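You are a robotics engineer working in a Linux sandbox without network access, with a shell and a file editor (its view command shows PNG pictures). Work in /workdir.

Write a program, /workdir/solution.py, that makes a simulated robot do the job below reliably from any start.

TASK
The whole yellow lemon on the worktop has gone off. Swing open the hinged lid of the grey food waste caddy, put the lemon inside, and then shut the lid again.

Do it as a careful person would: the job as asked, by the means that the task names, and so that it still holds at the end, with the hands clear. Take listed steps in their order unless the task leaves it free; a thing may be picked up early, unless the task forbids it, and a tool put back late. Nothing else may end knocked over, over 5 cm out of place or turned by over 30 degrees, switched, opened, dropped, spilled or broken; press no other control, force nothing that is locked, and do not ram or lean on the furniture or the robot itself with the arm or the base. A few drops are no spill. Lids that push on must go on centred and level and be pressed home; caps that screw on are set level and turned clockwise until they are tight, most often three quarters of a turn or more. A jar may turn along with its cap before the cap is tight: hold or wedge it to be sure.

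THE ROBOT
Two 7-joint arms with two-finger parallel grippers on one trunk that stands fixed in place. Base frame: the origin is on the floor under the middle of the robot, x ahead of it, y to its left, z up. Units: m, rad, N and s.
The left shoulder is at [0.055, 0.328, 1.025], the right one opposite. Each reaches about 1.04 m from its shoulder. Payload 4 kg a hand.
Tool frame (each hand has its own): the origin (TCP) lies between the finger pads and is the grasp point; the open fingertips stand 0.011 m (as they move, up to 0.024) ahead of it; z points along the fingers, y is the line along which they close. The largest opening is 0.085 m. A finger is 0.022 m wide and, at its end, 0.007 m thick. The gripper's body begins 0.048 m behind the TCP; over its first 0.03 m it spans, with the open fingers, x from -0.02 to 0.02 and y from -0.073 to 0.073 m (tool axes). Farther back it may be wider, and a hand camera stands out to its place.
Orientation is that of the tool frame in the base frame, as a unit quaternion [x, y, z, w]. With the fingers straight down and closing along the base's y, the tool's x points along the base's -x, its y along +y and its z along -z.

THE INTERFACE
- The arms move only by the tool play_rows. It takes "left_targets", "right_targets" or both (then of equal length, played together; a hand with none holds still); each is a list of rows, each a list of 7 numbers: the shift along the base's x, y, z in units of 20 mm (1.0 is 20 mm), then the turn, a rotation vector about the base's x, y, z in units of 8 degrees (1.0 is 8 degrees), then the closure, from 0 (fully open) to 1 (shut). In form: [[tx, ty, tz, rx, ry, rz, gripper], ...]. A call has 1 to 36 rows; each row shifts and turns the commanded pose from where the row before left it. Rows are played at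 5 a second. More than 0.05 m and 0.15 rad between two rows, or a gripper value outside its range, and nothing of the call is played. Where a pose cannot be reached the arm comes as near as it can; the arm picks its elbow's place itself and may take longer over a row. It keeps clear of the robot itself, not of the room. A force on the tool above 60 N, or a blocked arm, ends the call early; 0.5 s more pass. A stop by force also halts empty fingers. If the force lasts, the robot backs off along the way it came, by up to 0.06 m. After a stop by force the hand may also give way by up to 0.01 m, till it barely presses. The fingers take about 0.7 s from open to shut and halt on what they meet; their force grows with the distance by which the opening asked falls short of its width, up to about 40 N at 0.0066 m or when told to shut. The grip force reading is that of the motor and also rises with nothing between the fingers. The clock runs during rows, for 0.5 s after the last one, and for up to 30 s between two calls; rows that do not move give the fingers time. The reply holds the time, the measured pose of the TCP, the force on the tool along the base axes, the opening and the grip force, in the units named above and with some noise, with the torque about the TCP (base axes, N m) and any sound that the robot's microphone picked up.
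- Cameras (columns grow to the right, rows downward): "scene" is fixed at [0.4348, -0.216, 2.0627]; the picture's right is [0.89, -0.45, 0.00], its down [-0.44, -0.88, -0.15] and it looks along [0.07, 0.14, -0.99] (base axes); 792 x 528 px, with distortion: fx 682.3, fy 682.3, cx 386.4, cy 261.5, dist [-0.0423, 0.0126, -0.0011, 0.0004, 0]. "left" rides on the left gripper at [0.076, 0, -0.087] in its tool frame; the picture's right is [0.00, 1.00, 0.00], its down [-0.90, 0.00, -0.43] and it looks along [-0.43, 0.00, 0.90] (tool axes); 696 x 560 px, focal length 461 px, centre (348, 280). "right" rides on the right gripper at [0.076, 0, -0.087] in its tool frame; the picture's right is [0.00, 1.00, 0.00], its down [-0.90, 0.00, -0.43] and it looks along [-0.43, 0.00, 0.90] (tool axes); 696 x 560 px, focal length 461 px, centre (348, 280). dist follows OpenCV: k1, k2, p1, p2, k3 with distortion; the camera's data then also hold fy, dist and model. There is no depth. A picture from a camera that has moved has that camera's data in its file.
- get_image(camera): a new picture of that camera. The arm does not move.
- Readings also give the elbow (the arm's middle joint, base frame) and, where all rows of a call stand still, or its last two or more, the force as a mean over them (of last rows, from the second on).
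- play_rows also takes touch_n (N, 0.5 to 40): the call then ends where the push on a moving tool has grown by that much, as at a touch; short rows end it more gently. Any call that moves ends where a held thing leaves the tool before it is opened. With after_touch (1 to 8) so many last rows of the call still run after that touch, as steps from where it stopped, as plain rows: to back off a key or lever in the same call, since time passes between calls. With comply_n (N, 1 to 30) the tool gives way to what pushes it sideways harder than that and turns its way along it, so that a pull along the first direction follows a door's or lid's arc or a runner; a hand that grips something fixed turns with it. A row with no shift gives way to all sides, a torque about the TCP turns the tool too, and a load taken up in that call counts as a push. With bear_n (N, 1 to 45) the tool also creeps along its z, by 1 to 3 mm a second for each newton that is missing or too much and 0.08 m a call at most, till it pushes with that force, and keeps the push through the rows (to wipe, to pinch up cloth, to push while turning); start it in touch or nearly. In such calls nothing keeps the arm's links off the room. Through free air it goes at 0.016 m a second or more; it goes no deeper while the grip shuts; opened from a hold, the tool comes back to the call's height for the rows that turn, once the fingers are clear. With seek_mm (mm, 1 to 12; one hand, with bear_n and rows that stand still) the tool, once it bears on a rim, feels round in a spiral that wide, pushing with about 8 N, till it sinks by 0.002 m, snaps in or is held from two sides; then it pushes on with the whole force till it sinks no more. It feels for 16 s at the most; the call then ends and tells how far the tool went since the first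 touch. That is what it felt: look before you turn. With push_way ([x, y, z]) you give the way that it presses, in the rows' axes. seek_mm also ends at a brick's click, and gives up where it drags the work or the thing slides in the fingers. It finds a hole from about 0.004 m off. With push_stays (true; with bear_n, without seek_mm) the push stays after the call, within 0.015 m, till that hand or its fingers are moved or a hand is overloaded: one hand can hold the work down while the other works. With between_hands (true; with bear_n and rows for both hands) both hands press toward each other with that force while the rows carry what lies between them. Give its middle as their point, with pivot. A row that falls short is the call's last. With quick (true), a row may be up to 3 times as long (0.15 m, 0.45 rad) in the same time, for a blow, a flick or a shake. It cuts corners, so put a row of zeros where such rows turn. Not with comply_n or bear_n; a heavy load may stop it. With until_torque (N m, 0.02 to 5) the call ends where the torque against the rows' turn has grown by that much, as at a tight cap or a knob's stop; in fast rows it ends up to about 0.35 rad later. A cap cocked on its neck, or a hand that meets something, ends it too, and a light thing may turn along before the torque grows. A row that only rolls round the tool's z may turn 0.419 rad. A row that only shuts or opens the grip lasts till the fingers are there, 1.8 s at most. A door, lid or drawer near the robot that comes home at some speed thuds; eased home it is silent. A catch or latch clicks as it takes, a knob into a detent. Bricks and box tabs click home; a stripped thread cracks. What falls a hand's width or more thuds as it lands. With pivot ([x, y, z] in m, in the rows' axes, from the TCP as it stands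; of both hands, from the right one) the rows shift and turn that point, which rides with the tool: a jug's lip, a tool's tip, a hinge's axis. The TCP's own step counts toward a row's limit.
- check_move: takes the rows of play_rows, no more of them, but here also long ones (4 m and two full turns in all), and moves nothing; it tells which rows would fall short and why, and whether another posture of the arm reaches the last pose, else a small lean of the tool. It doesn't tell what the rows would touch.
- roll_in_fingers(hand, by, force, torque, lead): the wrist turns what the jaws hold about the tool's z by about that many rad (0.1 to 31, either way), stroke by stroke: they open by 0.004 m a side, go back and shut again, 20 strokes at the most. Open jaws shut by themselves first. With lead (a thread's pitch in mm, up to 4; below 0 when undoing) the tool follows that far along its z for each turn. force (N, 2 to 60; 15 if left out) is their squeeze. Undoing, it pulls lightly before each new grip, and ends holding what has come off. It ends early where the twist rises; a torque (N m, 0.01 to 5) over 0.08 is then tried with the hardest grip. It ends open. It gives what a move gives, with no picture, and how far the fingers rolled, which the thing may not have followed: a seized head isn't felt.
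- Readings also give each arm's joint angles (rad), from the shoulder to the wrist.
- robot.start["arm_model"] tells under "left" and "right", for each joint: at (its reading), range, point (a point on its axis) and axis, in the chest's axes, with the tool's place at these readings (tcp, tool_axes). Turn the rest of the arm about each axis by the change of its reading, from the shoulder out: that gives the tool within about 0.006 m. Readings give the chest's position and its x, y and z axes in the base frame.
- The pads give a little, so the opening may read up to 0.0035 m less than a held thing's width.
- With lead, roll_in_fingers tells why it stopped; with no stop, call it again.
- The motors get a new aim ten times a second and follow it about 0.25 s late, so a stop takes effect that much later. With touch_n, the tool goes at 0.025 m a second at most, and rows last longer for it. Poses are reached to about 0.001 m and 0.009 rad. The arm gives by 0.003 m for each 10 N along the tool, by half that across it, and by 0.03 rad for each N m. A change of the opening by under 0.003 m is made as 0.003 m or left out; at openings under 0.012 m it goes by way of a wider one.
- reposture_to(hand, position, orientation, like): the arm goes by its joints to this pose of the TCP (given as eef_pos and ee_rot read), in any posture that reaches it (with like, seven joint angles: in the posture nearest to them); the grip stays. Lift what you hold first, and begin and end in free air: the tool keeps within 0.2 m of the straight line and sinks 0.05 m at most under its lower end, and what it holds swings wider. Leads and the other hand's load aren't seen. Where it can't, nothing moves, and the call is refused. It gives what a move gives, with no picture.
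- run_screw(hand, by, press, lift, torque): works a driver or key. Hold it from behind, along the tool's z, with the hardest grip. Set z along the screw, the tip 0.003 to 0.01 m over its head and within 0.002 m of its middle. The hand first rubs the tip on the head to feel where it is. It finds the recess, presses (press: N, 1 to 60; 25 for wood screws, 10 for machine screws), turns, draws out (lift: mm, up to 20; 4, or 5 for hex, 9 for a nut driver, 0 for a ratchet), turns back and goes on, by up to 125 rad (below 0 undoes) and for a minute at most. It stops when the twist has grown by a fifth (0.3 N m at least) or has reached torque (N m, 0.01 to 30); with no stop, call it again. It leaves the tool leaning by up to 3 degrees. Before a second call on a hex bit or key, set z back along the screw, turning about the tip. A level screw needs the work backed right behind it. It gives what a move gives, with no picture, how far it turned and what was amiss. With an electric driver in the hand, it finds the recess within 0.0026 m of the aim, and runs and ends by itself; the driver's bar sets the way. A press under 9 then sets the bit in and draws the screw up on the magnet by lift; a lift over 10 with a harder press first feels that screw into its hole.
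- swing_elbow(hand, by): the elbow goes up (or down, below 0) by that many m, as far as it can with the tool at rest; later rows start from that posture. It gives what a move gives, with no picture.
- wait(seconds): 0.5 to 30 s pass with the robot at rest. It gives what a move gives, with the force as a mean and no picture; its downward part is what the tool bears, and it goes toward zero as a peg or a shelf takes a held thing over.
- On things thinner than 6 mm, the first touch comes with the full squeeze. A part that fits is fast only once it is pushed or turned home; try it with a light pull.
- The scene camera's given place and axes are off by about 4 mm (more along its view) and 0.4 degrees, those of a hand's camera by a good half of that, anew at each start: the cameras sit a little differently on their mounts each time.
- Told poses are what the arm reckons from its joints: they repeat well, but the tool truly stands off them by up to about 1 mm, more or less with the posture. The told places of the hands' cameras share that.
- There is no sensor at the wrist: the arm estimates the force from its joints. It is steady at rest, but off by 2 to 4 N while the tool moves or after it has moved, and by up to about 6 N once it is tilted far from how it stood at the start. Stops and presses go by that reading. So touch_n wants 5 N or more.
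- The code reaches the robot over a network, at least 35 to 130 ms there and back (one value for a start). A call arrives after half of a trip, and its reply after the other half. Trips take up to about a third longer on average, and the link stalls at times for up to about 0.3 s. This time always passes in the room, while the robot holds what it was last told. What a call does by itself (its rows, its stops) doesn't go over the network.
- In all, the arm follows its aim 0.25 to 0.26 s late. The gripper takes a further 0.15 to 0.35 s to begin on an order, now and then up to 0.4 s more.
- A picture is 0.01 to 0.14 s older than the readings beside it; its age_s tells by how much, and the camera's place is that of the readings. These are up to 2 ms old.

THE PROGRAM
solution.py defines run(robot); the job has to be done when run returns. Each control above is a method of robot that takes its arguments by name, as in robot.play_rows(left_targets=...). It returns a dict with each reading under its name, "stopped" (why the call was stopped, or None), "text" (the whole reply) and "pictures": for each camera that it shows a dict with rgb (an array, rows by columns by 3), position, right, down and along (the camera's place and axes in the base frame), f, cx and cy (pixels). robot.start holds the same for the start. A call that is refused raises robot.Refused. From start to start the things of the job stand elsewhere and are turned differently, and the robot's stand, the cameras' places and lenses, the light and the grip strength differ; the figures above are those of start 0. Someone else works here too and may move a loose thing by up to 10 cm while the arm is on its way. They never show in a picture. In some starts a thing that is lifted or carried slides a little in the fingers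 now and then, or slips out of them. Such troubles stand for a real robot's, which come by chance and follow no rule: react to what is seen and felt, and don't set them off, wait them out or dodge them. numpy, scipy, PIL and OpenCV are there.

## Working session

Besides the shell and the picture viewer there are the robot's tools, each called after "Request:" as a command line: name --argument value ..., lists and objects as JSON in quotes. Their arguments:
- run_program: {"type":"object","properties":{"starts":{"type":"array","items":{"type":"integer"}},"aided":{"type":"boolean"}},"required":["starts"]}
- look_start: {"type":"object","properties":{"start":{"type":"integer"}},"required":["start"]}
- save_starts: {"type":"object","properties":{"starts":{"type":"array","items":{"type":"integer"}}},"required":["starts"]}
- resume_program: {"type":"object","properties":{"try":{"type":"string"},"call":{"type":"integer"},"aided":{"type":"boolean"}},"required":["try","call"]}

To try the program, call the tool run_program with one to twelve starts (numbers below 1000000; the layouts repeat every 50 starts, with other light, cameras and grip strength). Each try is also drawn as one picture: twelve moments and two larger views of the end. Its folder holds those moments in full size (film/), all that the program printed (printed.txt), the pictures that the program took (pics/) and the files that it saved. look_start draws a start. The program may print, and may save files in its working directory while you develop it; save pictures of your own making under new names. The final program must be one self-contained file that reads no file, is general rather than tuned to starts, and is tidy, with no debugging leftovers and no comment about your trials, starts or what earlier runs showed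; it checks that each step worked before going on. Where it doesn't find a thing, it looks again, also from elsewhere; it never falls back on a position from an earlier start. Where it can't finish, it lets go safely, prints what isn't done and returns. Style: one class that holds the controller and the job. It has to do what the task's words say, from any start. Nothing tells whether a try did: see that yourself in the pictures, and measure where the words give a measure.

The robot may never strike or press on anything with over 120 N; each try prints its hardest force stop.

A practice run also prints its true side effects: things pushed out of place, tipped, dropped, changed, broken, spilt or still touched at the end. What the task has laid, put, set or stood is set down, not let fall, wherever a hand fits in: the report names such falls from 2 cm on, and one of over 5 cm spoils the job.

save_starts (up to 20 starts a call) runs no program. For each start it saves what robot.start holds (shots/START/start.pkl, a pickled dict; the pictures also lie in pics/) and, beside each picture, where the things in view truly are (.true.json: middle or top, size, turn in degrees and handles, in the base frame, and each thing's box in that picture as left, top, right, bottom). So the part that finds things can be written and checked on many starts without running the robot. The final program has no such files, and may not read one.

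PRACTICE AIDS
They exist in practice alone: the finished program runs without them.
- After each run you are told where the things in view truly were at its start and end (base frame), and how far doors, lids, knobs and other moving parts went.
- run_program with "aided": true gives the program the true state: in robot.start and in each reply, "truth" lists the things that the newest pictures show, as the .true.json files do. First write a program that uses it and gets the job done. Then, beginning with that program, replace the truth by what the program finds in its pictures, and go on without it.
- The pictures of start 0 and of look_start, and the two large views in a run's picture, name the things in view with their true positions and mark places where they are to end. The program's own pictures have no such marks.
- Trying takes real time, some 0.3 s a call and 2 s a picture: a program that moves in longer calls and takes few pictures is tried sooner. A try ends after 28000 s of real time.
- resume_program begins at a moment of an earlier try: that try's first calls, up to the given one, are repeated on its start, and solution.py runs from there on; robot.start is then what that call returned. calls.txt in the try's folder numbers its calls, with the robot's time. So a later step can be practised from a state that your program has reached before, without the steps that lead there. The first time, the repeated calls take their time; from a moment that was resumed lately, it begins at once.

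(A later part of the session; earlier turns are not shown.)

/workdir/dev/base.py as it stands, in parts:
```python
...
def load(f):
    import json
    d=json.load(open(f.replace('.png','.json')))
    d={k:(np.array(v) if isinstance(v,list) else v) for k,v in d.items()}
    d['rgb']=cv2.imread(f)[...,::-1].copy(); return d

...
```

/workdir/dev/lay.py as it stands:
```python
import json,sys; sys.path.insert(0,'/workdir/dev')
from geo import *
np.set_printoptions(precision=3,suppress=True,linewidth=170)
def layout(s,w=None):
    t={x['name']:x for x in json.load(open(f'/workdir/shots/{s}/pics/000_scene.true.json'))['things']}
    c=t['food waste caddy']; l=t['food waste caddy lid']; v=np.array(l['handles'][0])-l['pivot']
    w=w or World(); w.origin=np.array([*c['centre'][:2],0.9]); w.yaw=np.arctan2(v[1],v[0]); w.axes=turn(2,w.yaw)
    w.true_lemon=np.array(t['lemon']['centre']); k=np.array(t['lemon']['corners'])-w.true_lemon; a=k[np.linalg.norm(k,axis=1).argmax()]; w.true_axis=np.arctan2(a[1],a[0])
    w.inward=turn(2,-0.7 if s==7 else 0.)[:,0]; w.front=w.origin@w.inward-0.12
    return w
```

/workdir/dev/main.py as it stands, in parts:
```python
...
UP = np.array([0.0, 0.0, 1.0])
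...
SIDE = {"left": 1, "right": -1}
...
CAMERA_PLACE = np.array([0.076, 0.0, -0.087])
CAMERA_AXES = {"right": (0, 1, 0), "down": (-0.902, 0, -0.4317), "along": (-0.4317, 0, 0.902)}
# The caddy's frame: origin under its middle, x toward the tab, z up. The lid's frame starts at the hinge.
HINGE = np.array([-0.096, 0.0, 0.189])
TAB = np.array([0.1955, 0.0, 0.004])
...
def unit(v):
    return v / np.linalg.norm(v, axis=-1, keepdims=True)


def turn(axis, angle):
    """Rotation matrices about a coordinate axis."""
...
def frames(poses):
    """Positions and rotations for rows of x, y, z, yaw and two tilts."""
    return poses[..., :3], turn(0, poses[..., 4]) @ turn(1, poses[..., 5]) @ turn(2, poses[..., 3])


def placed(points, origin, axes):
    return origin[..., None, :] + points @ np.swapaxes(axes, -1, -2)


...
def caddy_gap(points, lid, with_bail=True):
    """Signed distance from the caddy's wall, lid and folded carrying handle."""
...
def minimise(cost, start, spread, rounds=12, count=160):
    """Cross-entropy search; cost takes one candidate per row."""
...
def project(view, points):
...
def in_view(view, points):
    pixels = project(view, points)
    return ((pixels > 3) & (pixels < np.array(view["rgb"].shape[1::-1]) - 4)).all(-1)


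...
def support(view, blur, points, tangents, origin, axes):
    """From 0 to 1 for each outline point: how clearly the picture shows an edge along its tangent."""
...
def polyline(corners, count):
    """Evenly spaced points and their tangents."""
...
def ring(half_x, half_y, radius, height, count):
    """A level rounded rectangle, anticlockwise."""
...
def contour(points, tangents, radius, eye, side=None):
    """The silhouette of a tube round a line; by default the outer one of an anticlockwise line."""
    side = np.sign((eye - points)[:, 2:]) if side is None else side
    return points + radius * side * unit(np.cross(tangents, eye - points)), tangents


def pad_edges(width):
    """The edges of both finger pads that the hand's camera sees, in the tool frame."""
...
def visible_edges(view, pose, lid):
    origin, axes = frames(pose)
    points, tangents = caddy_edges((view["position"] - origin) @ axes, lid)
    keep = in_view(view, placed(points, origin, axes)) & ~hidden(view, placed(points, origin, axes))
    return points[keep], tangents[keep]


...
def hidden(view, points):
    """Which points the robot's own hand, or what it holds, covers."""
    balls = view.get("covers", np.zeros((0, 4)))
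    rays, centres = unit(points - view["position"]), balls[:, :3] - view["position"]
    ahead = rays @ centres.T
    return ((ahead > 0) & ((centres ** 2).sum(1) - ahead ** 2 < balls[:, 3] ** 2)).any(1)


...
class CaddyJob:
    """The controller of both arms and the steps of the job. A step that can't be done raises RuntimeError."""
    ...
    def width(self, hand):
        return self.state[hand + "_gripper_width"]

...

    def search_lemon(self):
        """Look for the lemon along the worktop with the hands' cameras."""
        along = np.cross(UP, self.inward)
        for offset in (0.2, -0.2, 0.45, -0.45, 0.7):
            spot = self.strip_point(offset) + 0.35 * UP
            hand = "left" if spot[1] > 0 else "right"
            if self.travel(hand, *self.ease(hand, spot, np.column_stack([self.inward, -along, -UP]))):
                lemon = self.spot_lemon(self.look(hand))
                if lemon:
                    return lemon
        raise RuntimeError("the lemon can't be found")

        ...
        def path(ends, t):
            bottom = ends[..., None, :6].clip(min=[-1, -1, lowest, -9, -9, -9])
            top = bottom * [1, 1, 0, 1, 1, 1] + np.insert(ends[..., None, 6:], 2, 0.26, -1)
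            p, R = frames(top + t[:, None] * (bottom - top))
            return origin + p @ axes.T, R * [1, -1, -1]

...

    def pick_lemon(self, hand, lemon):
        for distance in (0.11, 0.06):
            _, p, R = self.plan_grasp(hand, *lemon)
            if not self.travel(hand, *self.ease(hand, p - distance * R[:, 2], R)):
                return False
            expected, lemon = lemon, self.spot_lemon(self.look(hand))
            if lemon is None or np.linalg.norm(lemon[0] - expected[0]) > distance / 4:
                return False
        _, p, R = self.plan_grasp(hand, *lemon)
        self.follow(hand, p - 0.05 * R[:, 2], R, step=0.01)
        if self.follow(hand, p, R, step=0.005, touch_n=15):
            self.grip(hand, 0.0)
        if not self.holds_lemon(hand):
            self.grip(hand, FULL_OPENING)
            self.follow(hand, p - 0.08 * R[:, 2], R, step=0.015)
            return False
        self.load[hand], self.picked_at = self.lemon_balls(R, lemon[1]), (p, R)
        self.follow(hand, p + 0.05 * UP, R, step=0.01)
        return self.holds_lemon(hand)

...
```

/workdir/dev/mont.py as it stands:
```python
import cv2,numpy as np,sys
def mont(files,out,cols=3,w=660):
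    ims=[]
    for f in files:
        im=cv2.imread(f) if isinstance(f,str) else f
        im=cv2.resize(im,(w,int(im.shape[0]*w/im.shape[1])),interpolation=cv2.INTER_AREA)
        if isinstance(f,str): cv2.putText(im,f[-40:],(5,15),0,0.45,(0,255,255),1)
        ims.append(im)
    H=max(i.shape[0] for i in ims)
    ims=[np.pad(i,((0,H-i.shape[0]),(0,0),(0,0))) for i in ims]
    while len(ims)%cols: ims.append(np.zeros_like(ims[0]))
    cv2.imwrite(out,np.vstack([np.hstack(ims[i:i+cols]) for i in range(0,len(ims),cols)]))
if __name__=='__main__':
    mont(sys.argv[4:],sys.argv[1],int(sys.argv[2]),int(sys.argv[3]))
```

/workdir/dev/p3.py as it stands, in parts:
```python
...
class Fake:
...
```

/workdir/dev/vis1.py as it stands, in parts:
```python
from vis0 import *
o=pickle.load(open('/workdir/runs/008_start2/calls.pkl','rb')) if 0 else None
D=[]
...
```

View /tmp/m.png

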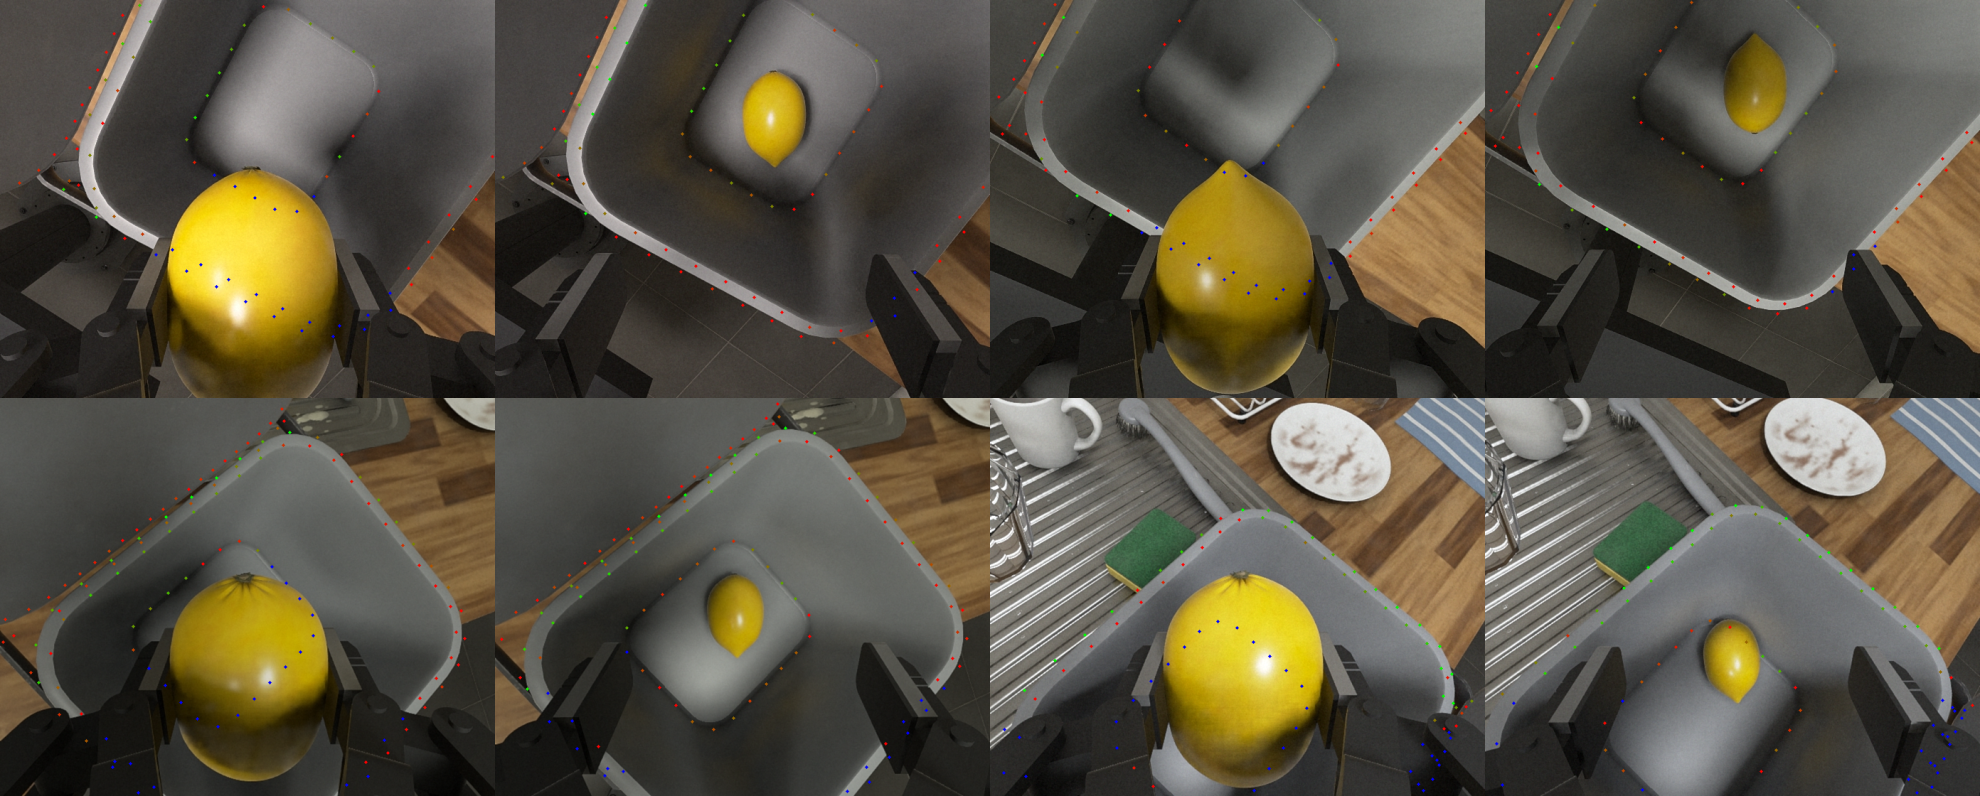

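```bash
cd /workdir && cat > dev/c1.py <<'EOF'
import sys; sys.path.insert(0,'/workdir/dev')
from p3 import *
from mont import mont
A=[];ims=[]
for s in range(30):
    j=CaddyJob(Fake(s)); row=[]
    for h in SIDE:
        pl,ax=j.mounts[h]; M=np.column_stack(list(ax.values()))@np.array(list(CAMERA_AXES.values()),float)
        row.append(np.r_[(pl-CAMERA_PLACE)*1000,Rotation.from_matrix(M).as_rotvec()*1000]); A.append(row[-1])
        if s in map(int,sys.argv[1:]):
            v=dict(j.robot.start['pictures'][h],position=pl,**ax); im=cv2.resize(cv2.cvtColor(v['rgb'],cv2.COLOR_RGB2BGR),None,fx=2,fy=2)
            for u in project(v,pad_edges(j.width(h))[0]): cv2.circle(im,tuple(int(x) for x in (u+.5)*2),2,(0,255,0),-1)
            ims.append(im[640:])
    print(s,np.round(row[0],1),np.round(row[1],1), j.robot.start['pictures'][h]['f'])
print(np.mean(A,0),np.std(A,0))
mont(ims,'/tmp/m.png',1,1392)
EOF
python3 dev/c1.py 1 3
```

```text
0 [ 2.3 -1.2 -3.4  0.9  2.4  0.8] [-1.  -1.1  0.7 -0.7  2.   1.2] 460.9
1 [-2.5 -0.   2.  -0.7  2.9 -0.7] [-3.5 -1.3  6.5  2.2  1.9 -2.1] 460.9
2 [-0.5  0.8 -0.5  1.2  4.5 -1.3] [-3.8 -0.6  3.7 -2.3  0.1  2.1] 460.9
3 [-1.4 -0.7 -1.5 -0.6 -0.9  0.6] [-1.7 -2.1 -3.   0.2  0.4  0.4] 460.9
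4 [ 1.8 -0.2 -2.1 -0.7  4.6  2.8] [-2.4  0.5  3.1  0.5  2.4 -1.2] 460.9
5 [ 0.8  1.3  1.8 -0.5  4.5 -1.9] [ 1.2  1.4 -2.7  0.8  2.  -1.6] 460.9
6 [ 1.3  0.8 -3.6 -1.4  2.8  1.5] [ 0.2  2.  -2.3  2.3  1.8 -1.9] 460.9
7 [ 0.4  0.3  0.3 -1.3  3.8 -0.9] [ 1.3  0.8  1.2  0.2  3.5 -1.7] 460.9
8 [-3.8  0.1  1.9  0.3  2.7 -2.1] [-1.3 -2.2  1.3 -1.4  4.9  0.8] 460.9
9 [-2.1 -1.2  1.9  2.3  2.1 -2.1] [ 2.2 -1.3 -5.9  0.9  1.9 -1.6] 460.9
10 [-1.4 -0.9  0.7  1.2  5.1 -1.3] [-1.1  1.1  1.  -3.7  4.2  3.1] 460.9
11 [ 2.3 -0.5 -5.  -2.5  3.4  2.8] [ 1.8  1.6 -1.8 -0.9  1.8 -0.4] 460.9
12 [-0.8 -1.7  4.5 -0.1  2.9  2.5] [-0.3  1.5 -1.3 -2.3  0.   0.8] 460.9
13 [ 0.6 -1.9 -4.2  2.4  3.7 -3. ] [-0.1 -2.8 -2.9  1.1  1.7 -1.1] 460.9
14 [-2.9  1.2  2.1 -0.   3.9  0.2] [ 1.1  1.  -6.3 -2.5  4.7  0.2] 460.9
15 [-0.8 -3.  -1.1  2.6  4.   0. ] [ 2.   0.3 -1.9  0.4  4.8  0.4] 460.9
16 [ 0.6  0.7 -0.6 -2.5  0.3  2.1] [-2.5  1.3 -0.2  0.8  2.8 -1.7] 460.9
17 [ 2.8  1.7 -3.7  1.   5.2 -2. ] [ 3.6  2.  -0.7 -1.4  2.3 -1.6] 460.9
18 [ 0.4 -1.6  0.6 -1.3  3.1  3.3] [-2.7  0.8  2.   0.2  1.8  1.9] 460.9
19 [-1.  -0.9  2.   0.2  5.4 -0. ] [ 0.7  1.2 -0.7 -1.3  2.3 -0.9] 460.9
20 [-1.  -0.9 -0.9 -1.2 -0.1  1.2] [ 0.1  0.7 -0.5  1.3  2.  -0.8] 460.9
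21 [ 0.7 -0.5 -0.4 -0.5  3.3 -1.8] [-3.1  2.7  8.8 -3.8  1.  -0.5] 460.9
22 [-0.3 -0.4  3.9 -1.3  6.3  2.5] [-0.7  1.  -2.   2.8  3.8 -2.3] 460.9
23 [ 0.6 -0.4 -2.7  2.2  0.6 -1.8] [-3.7  1.6  1.9 -0.5  4.9 -2.1] 460.9
24 [-1.9 -1.1  1.9  2.9  3.5 -2. ] [-0.7  0.3 -3.6 -3.6  1.8  4.5] 460.9
25 [-2.   1.2  0.8  0.6  3.7 -1. ] [-2.8  1.7  1.3  1.7  1.4  1.7] 460.9
26 [-0.4 -1.8 -1.1 -1.5  3.3  0.5] [-0.3  1.3 -2.1 -2.1  2.2  2.4] 460.9
27 [-2.4  0.5  1.8  0.7  0.5 -1.9] [-0.9 -1.5 -3.9  2.7 -0.6 -1.2] 460.9
28 [ 0.7  3.2  2.6 -1.9  2.  -2.2] [ 1.2  3.7 -0.1 -1.4  0.6 -0.6] 460.9
29 [-0.5 -0.2 -3.1 -1.9  0.3 -0.1] [ 1.8  0.4 -2.2  0.4  3.  -2.4] 460.9
[-0.425  0.142 -0.296 -0.185  2.628 -0.192] [1.776 1.436 2.858 1.697 1.642 1.782]
```

View /tmp/m.png

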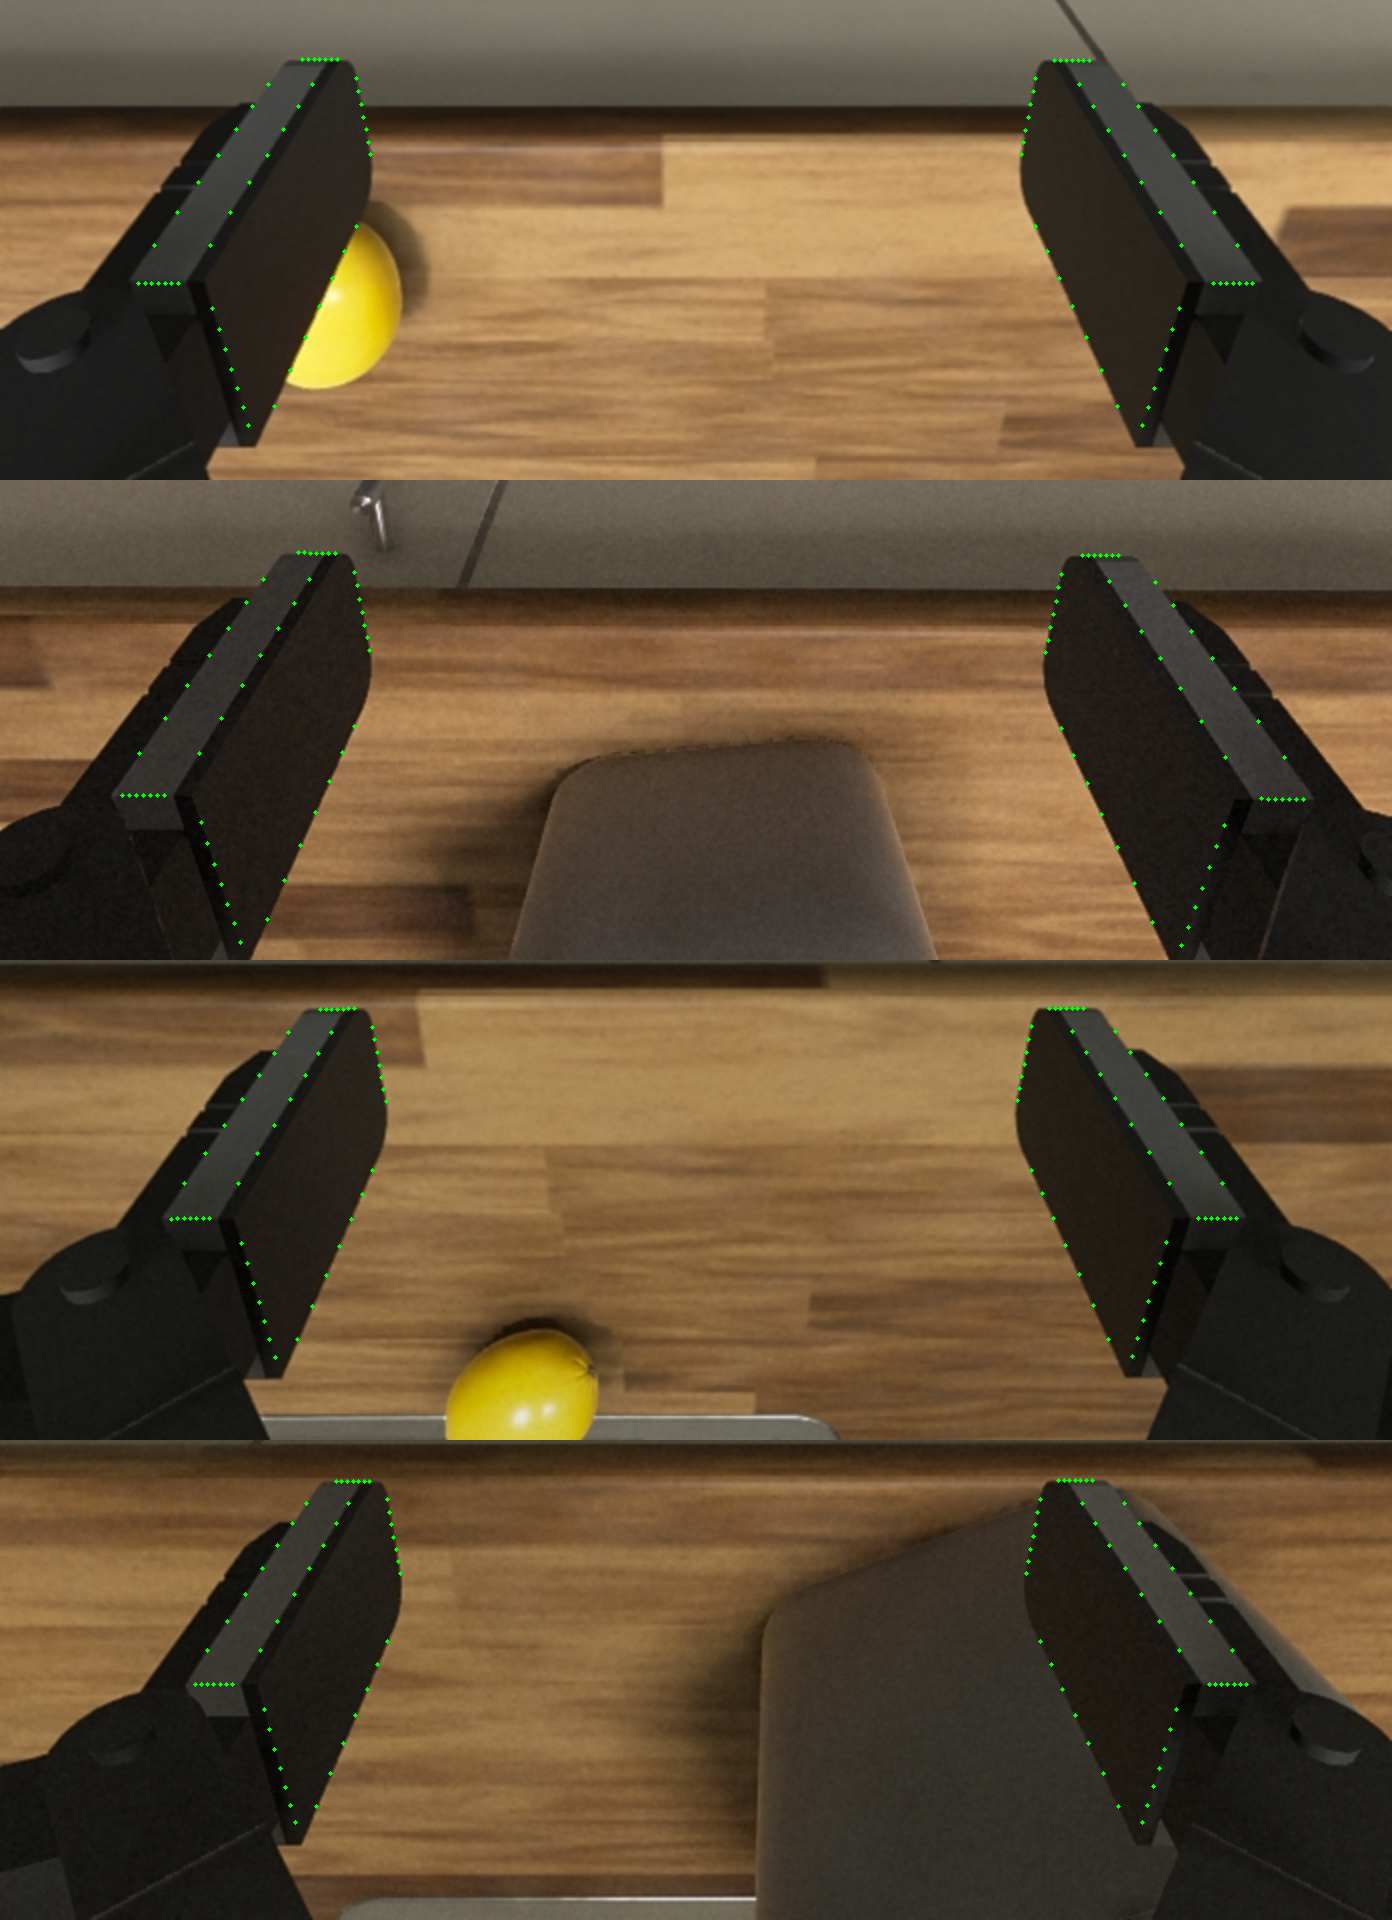

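```bash
cd /workdir && cat > dev/tp.py <<'EOF'
import sys,pickle,json,glob; sys.path.insert(0,'/workdir/dev')
from main import *
from scipy.optimize import least_squares
np.set_printoptions(precision=3,suppress=True,linewidth=200)
def true_pose(T):
    c,l=T['food waste caddy'],T['food waste caddy lid']; a=np.radians(l['now']); L=turn(1,-a)
    loc=np.array([[0,0,.094],HINGE,HINGE+L@[.196,0,.004],HINGE+L@[.0965,0,.006]]); obs=np.array([c['centre'],l['pivot'],l['handles'][0],l['centre']])
    yaw=np.radians(c['yaw']-90); tilted=c.get('tilt',0)>0 or c['centre'][2]>.9945
    def res(p):
        o,A=frames(p); return np.r_[((placed(loc,o,A)-obs)/.0003).ravel(),(-A[:,1]-l['axis'])/.003,(p[3]-yaw)/.005,(p[[2,4,5]]-[.9,0,0])/([.002,.02,.02] if tilted else [.0001,.0005,.0005])]
    r=least_squares(res,np.r_[c['centre'][:2],.9,yaw,0,0]); return r.x,r.fun
if __name__=='__main__':
    F=[]
    for s in range(30):
        T={x['name']:x for x in json.load(open(f'/workdir/shots/{s}/pics/000_scene.true.json'))['things']}
        p,f=true_pose(T); o,A=frames(p); F.append(f[:12].reshape(4,3)@A*.3)
        if abs(p[4:]).max()>.002: print(s,p,T['food waste caddy'])
    print(np.mean(F,0),np.std(F,0))
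    for r in sorted(glob.glob('runs/01[45]*')):
        V=pickle.load(open(r+'/views.pkl','rb')); F=[]
        for e in V:
            if e['lid'] and 'food waste caddy' in e['truth']:
                p,f=true_pose(e['truth']); F.append(f[:12].reshape(4,3)@frames(p)[1]*.3)
        print(r,p,np.mean(F,0).ravel())
EOF
python3 dev/tp.py
```

```text
7 [ 0.425 -0.527  0.901  0.939 -0.007 -0.006] {'name': 'food waste caddy', 'centre': [0.424, -0.527, 0.995], 'size': [0.216, 0.19, 0.188], 'yaw': 144.0, 'tilt': 1, 'foot_top_z': [0.9, 1.09], 'box': [281, 268, 370, 326]}
9 [ 0.674 -0.41   0.901 -1.443  0.004 -0.01 ] {'name': 'food waste caddy', 'centre': [0.673, -0.41, 0.995], 'size': [0.216, 0.19, 0.188], 'yaw': 7.0, 'tilt': 1, 'foot_top_z': [0.9, 1.09], 'box': [298, 281, 347, 338]}
10 [ 0.618 -0.09   0.902 -3.784  0.008 -0.01 ] {'name': 'food waste caddy', 'centre': [0.618, -0.091, 0.995], 'size': [0.216, 0.19, 0.188], 'yaw': -127.0, 'tilt': 1, 'foot_top_z': [0.9, 1.09]}
26 [ 0.693 -0.221  0.901  0.062  0.001 -0.011] {'name': 'food waste caddy', 'centre': [0.691, -0.221, 0.995], 'size': [0.216, 0.19, 0.188], 'yaw': 94.0, 'tilt': 1, 'foot_top_z': [0.9, 1.09], 'box': [243, 309, 325, 381]}
[[ 0.625 -0.022  0.025]
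 [-0.394 -0.084  0.025]
 [-0.308  0.014 -0.078]
 [ 0.077  0.092  0.024]] [[0.125 0.115 0.098]
 [0.188 0.141 0.074]
 [0.248 0.148 0.181]
 [0.187 0.198 0.097]]
runs/014_start0 [ 0.565 -0.192  0.9    0.478 -0.     0.   ] [ 0.404  0.125  0.054  0.169  0.115  0.106 -0.149 -0.319 -0.688 -0.423  0.079  0.048]
runs/015_start1 [ 0.716 -0.303  0.9   -1.413  0.001  0.   ] [ 0.418  0.174  0.058 -0.154 -0.107  0.098  0.045 -0.079 -0.703 -0.309  0.011  0.037]
runs/015_start2 [ 0.639  0.06   0.9   -1.605  0.     0.   ] [ 0.371  0.143  0.061 -0.555  0.437  0.089  0.192 -0.279 -0.721 -0.008 -0.301  0.022]
runs/015_start26 [ 0.685 -0.22   0.9    0.086 -0.     0.001] [ 0.586 -0.051 -0.003 -0.501  0.032 -0.115 -0.175 -0.321 -0.203  0.09   0.34   0.151]
runs/015_start3 [ 0.596 -0.21   0.9   -2.708  0.    -0.   ] [ 0.715 -0.091  0.056 -0.392  0.07   0.101  0.21  -0.217 -0.696 -0.534  0.237  0.041]
```

```bash
cd /workdir && sed -i 's/HINGE = np.array(\[-0.096, 0.0, 0.189\])/HINGE = np.array([-0.095, 0.0, 0.189])/' dev/main.py && sed -i 's/L@\[.196,0,.004\]/L@[.1965,0,.004]/; s/L@\[.0965,0,.006\]/L@[.0962,0,.006]/' dev/tp.py && python3 dev/tp.py | tail -9 && cat > /tmp/a.py <<'EOF'
import sys; sys.path.insert(0,'/workdir/dev')
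from tp import *
from mont import mont
# zoomed crops around the tab's end and the lid's corner, with reference marks
ims=[]
for run,t in (('015_start1',30.9),('015_start1',165),('015_start3',30.8),('015_start3',124.5),('014_start0',140.6),('015_start2',125.2)):
    V=pickle.load(open(f'runs/{run}/views.pkl','rb')); e=min(V,key=lambda e:abs(e['t']-t)); v=e['view']
    o,A=frames(true_pose(e['truth'])[0]); L=A@turn(1,-e['lid']); c=project(v,o+A@HINGE+L@[.19,0,.004])
    y=int(np.clip(c[1]-70,0,420)); im=cv2.cvtColor(v['rgb'],cv2.COLOR_RGB2BGR)[y:y+140]
    im=(255*(im/255.)**0.7).astype(np.uint8); ims.append(cv2.resize(im,None,fx=2.6,fy=2.6,interpolation=cv2.INTER_CUBIC))
cv2.imwrite('/tmp/m.png',np.vstack(ims))
EOF
python3 /tmp/a.py
```

```text
 [-0.039  0.092  0.024]] [[0.135 0.115 0.097]
 [0.184 0.141 0.095]
 [0.256 0.148 0.11 ]
 [0.183 0.198 0.097]]
runs/014_start0 [ 0.565 -0.192  0.9    0.478 -0.     0.   ] [-0.282  0.125  0.049  0.45   0.115  0.068 -0.088 -0.319 -0.273 -0.08   0.079 -0.287]
runs/015_start1 [ 0.716 -0.302  0.9   -1.413  0.     0.   ] [-0.267  0.175  0.054  0.127 -0.107  0.06   0.106 -0.079 -0.288  0.034  0.011 -0.299]
runs/015_start2 [ 0.639  0.06   0.9   -1.605 -0.     0.   ] [-0.315  0.144  0.057 -0.274  0.437  0.051  0.254 -0.279 -0.306  0.335 -0.301 -0.314]
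runs/015_start26 [ 0.684 -0.22   0.9    0.086 -0.     0.   ] [ 0.084 -0.052  0.113 -0.161  0.032 -0.158 -0.297 -0.32   0.123  0.374  0.34  -0.237]
runs/015_start3 [ 0.597 -0.21   0.9   -2.708  0.    -0.   ] [ 0.03  -0.091  0.051 -0.11   0.07   0.064  0.272 -0.216 -0.281 -0.192  0.238 -0.294]
```

View /tmp/m.png

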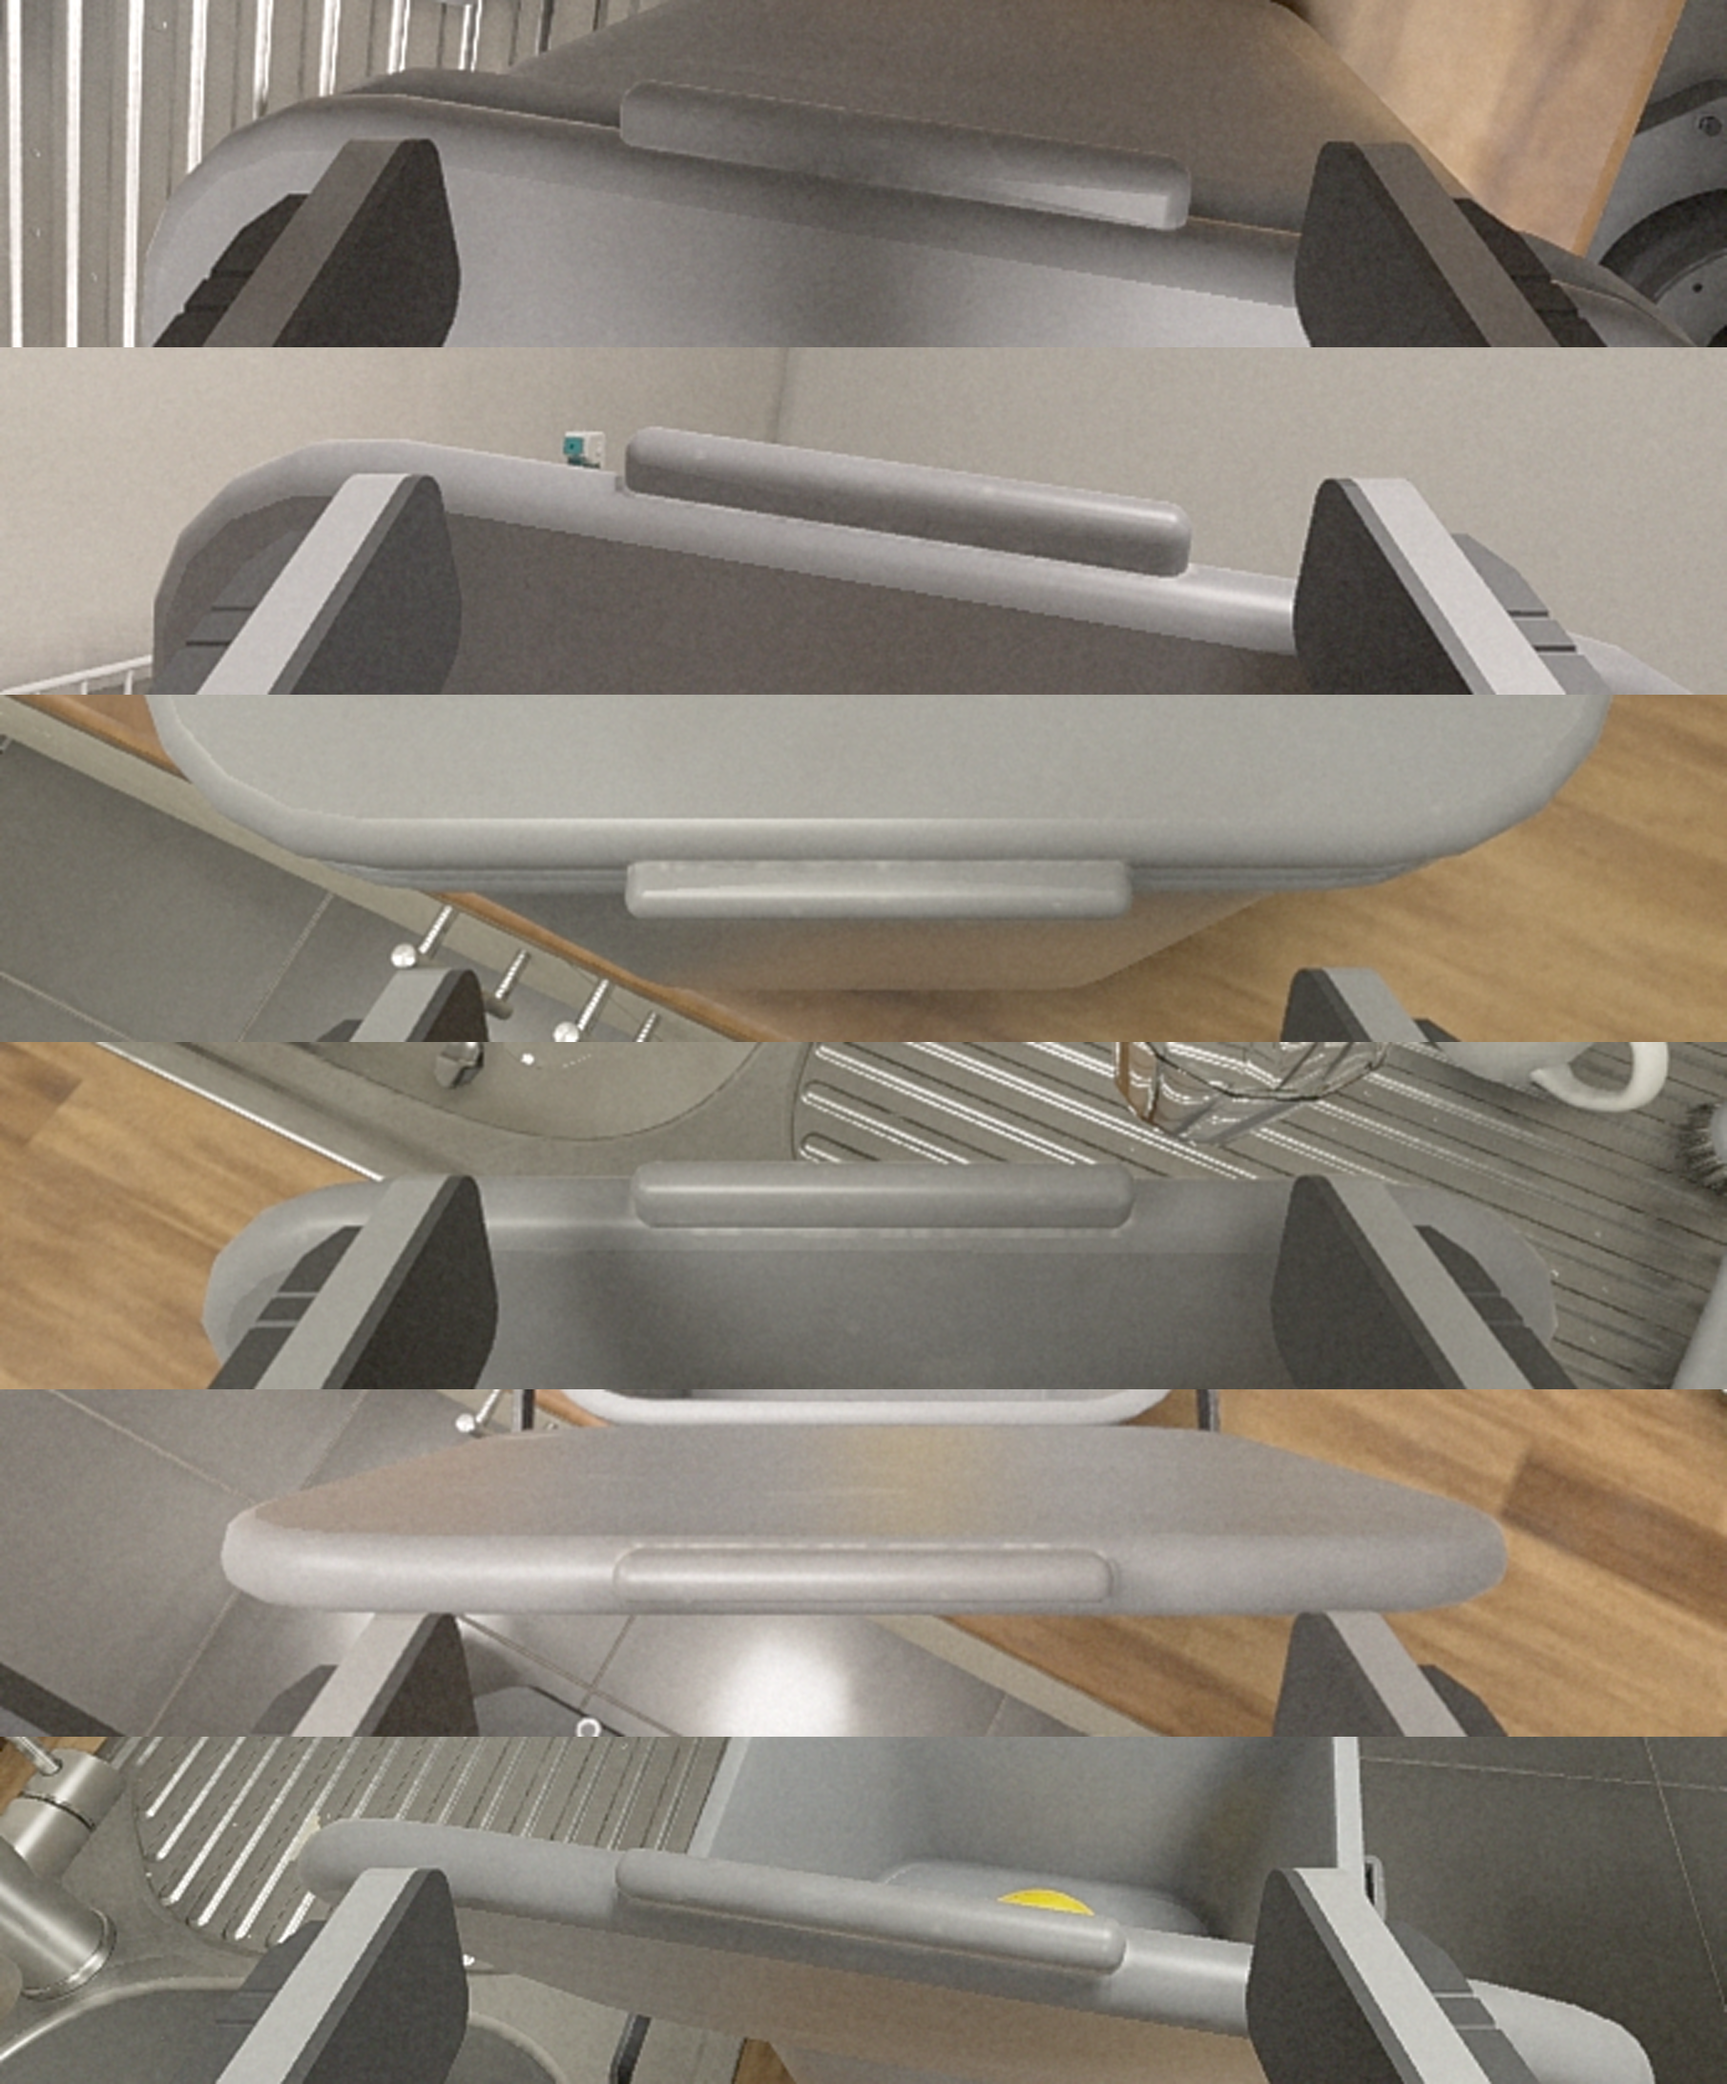

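```bash
cd /workdir && cat > dev/tune.py <<'EOF'
import sys,time; sys.path.insert(0,'/workdir/dev')
import main
from tp import *
D=dict(lu=.096,lx=.0905,ly=.1035,lc=.0345,ln=.006,lr=.0055, cx=.090,cy=.103,cc=.034,ct=.012,cb=0.0,
 tj=.191,tk=.189,tu=.198,tt=.007,tb=.001,tr=.0012,ts=.035,
 hx=-.128,hy=.113,hz=.151,hz0=.16,hr=.003,hc=.012,
 fx=.095,fy=.108,fc=.04,fz=.178, bx=.076,by=.089,bc=.03,bz=.002, ox=.095,oy=.108,oc=.04,oz=.188, ix=.088,iy=.101,ic=.033,iz=.188, gx=.073,gy=.086,gc=.027,gz=.004)
try: D.update(pickle.load(open('/workdir/dev/D.pkl','rb')))
except OSError: pass
def families(eye,lid,D):
    d=type('d',(),D); swing=turn(1,-lid); le=(eye-HINGE)@swing; P={}
    p,t=ring(d.lx,d.ly,d.lc,d.ln,80); free=(p[:,0]<0)|(np.abs(p[:,1])>.037)
    P['l']=contour(p[free]+[d.lu,0,0],t[free],d.lr,le)
    p,t=ring(d.cx,d.cy,d.cc,d.ct if le[2]>.006 else d.cb,48); P['c']=p+[d.lu,0,0],t
    sec=np.array([(d.tj,0,d.tt),(d.tu-d.tr,0,d.tt),(d.tu,0,d.tt-d.tr),(d.tu,0,d.tb+d.tr),(d.tu-d.tr,0,d.tb),(d.tk,0,d.tb)])
    rays=unit((sec-le)*[1,0,1]); k=np.cross(rays,rays.mean(0))[:,1]; a,b=sec[k.argmin()],sec[k.argmax()]; w=np.array([0,d.ts,0])
    P['t']=[np.vstack(c) for c in zip(polyline([a-.94*w,a+.94*w],10),polyline([b-.94*w,b+.94*w],10),polyline([a-w,b-w],4),polyline([a+w,b+w],4))]
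    P={k:(p@swing.T+HINGE,t@swing.T) for k,(p,t) in P.items()}
    bail=np.array([(0,d.hy,d.hz0),(d.hx+d.hc,d.hy,d.hz),(d.hx,d.hy-d.hc,d.hz)]); bail=polyline(np.vstack([bail,bail[::-1]*[1,-1,1]]),20)
    P['h']=[np.vstack(c) for c in zip(*[contour(*bail,d.hr,eye,s) for s in (1,-1)])]
    P['f']=ring(d.fx,d.fy,d.fc,d.fz,40); P['b']=ring(d.bx,d.by,d.bc,d.bz,24)
    if lid: P['o']=ring(d.ox,d.oy,d.oc,d.oz,40); P['i']=ring(d.ix,d.iy,d.ic,d.iz,40); P['g']=ring(d.gx,d.gy,d.gc,d.gz,24)
    return P
def seen(points,eye,lid):
    rays=points[:,None]+np.arange(.008,.3,.002)[:,None]*unit(eye-points)[:,None]
    ok=caddy_gap(rays,lid,with_bail=False).min(1)>-.0015
    return ok
def masks(P,eye,lid):
    M={k:seen(p,eye,lid) for k,(p,t) in P.items()}
    for k,sign in (('b',1),('g',-1)):
        if k in P:
            p,t=P[k]; out=np.cross(t,UP)+[0,0,-.07]; M[k]&=sign*((eye-p)*out).sum(1)>0
    return M
def edges(eye,lid):
    P=families(eye,lid,D); M=masks(P,eye,lid)
    return np.vstack([P[k][0][M[k]] for k in P]),np.vstack([P[k][1][M[k]] for k in P])
def load(pats,scene=False):
    E=[]
    for r in sorted(sum((glob.glob('/workdir/runs/'+p) for p in pats),[])):
        for e in pickle.load(open(r+'/views.pkl','rb')):
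            if (e['camera']=='scene')!=scene or e['why'] in('pick_lemon','search_lemon') or 'food waste caddy' not in e['truth']: continue
            if abs(e['truth']['food waste caddy lid']['now']-np.degrees(e['lid']))>1.5 and not scene: continue
            e['tp'],f=true_pose(e['truth']); e['run']=r.split('/')[-1]
            if abs(f[:12]).max()<4: E.append(e)
    return E
def refit(e,blur):
    v=e['view']; p,t=visible_edges(v,e['pose'],e['lid']); sig=np.array([.001,.001,.001,.003,.003,.003])
    if len(p)<10: return
    e['pose'],_=minimise(lambda q:.004*(((q-e['tp'])/sig)**2).sum(1)-support(v,blur,p,t,*frames(q)).mean(1),e['pose'],sig*.7,6,64)
if __name__=='__main__':
    main.caddy_edges=edges
    E=load(sys.argv[1:]); print(len(E))
    for e in E: e['pose']=e['tp']
    for it,(blur,step) in enumerate([(2.5,.001),(2.5,.0007),(1.5,.0005),(1.2,.0003),(1.2,.0002)]):
        for e in E:
            if it: refit(e,blur)
            o,A=frames(e['pose']); e['eye']=(e['view']['position']-o)@A; P=families(e['eye'],e['lid'],D); M=masks(P,e['eye'],e['lid'])
            for k in P: w=placed(P[k][0],o,A); M[k]&=in_view(e['view'],w)&~hidden(e['view'],w)
            e['M']=M
        def score(D,k):
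            s=[]
            for e in E:
                if k in e['M'] and e['M'][k].any():
                    p,t=families(e['eye'],e['lid'],D)[k]; m=e['M'][k]
                    if len(m)==len(p): s.append(support(e['view'],blur,p[m],t[m],*frames(e['pose'])))
                    else: s.append(np.zeros(m.sum()))
            return np.concatenate(s).mean()
        for name in D:
            if name in ('tr',): continue
            k=name[0]; mult=4 if name[1]=='c' else 1
            c=[D[name]+step*mult*i for i in (-2,-1,0,1,2)]; D[name]=c[int(np.argmax([score({**D,name:x},k)+(1e-4 if x==D[name] else 0) for x in c]))]
        print(it,{k:round(float(score(D,k)),2) for k in 'lcthfboig'},{k:round(v*1000,1) for k,v in D.items()},flush=True)
        pickle.dump(D,open('/workdir/dev/D.pkl','wb'))
EOF
rm -f dev/D.pkl; time timeout 570 python3 dev/tune.py '014*' '015*'
```

```text
54Traceback (most recent call last):
  File "/workdir/dev/tune.py", line 71, in <module>
    c=[D[name]+step*mult*i for i in (-2,-1,0,1,2)]; D[name]=c[int(np.argmax([score({**D,name:x},k)+(1e-4 if x==D[name] else 0) for x in c]))]
                                                                             ~~~~~^^^^^^^^^^^^^^^^
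  File "/workdir/dev/tune.py", line 67, in score
    return np.concatenate(s).mean()
           ~~~~~~~~~~~~~~^^^
ValueError: need at least one array to concatenate

real	0m6.217s
user	0m6.011s
sys	0m0.408s
```

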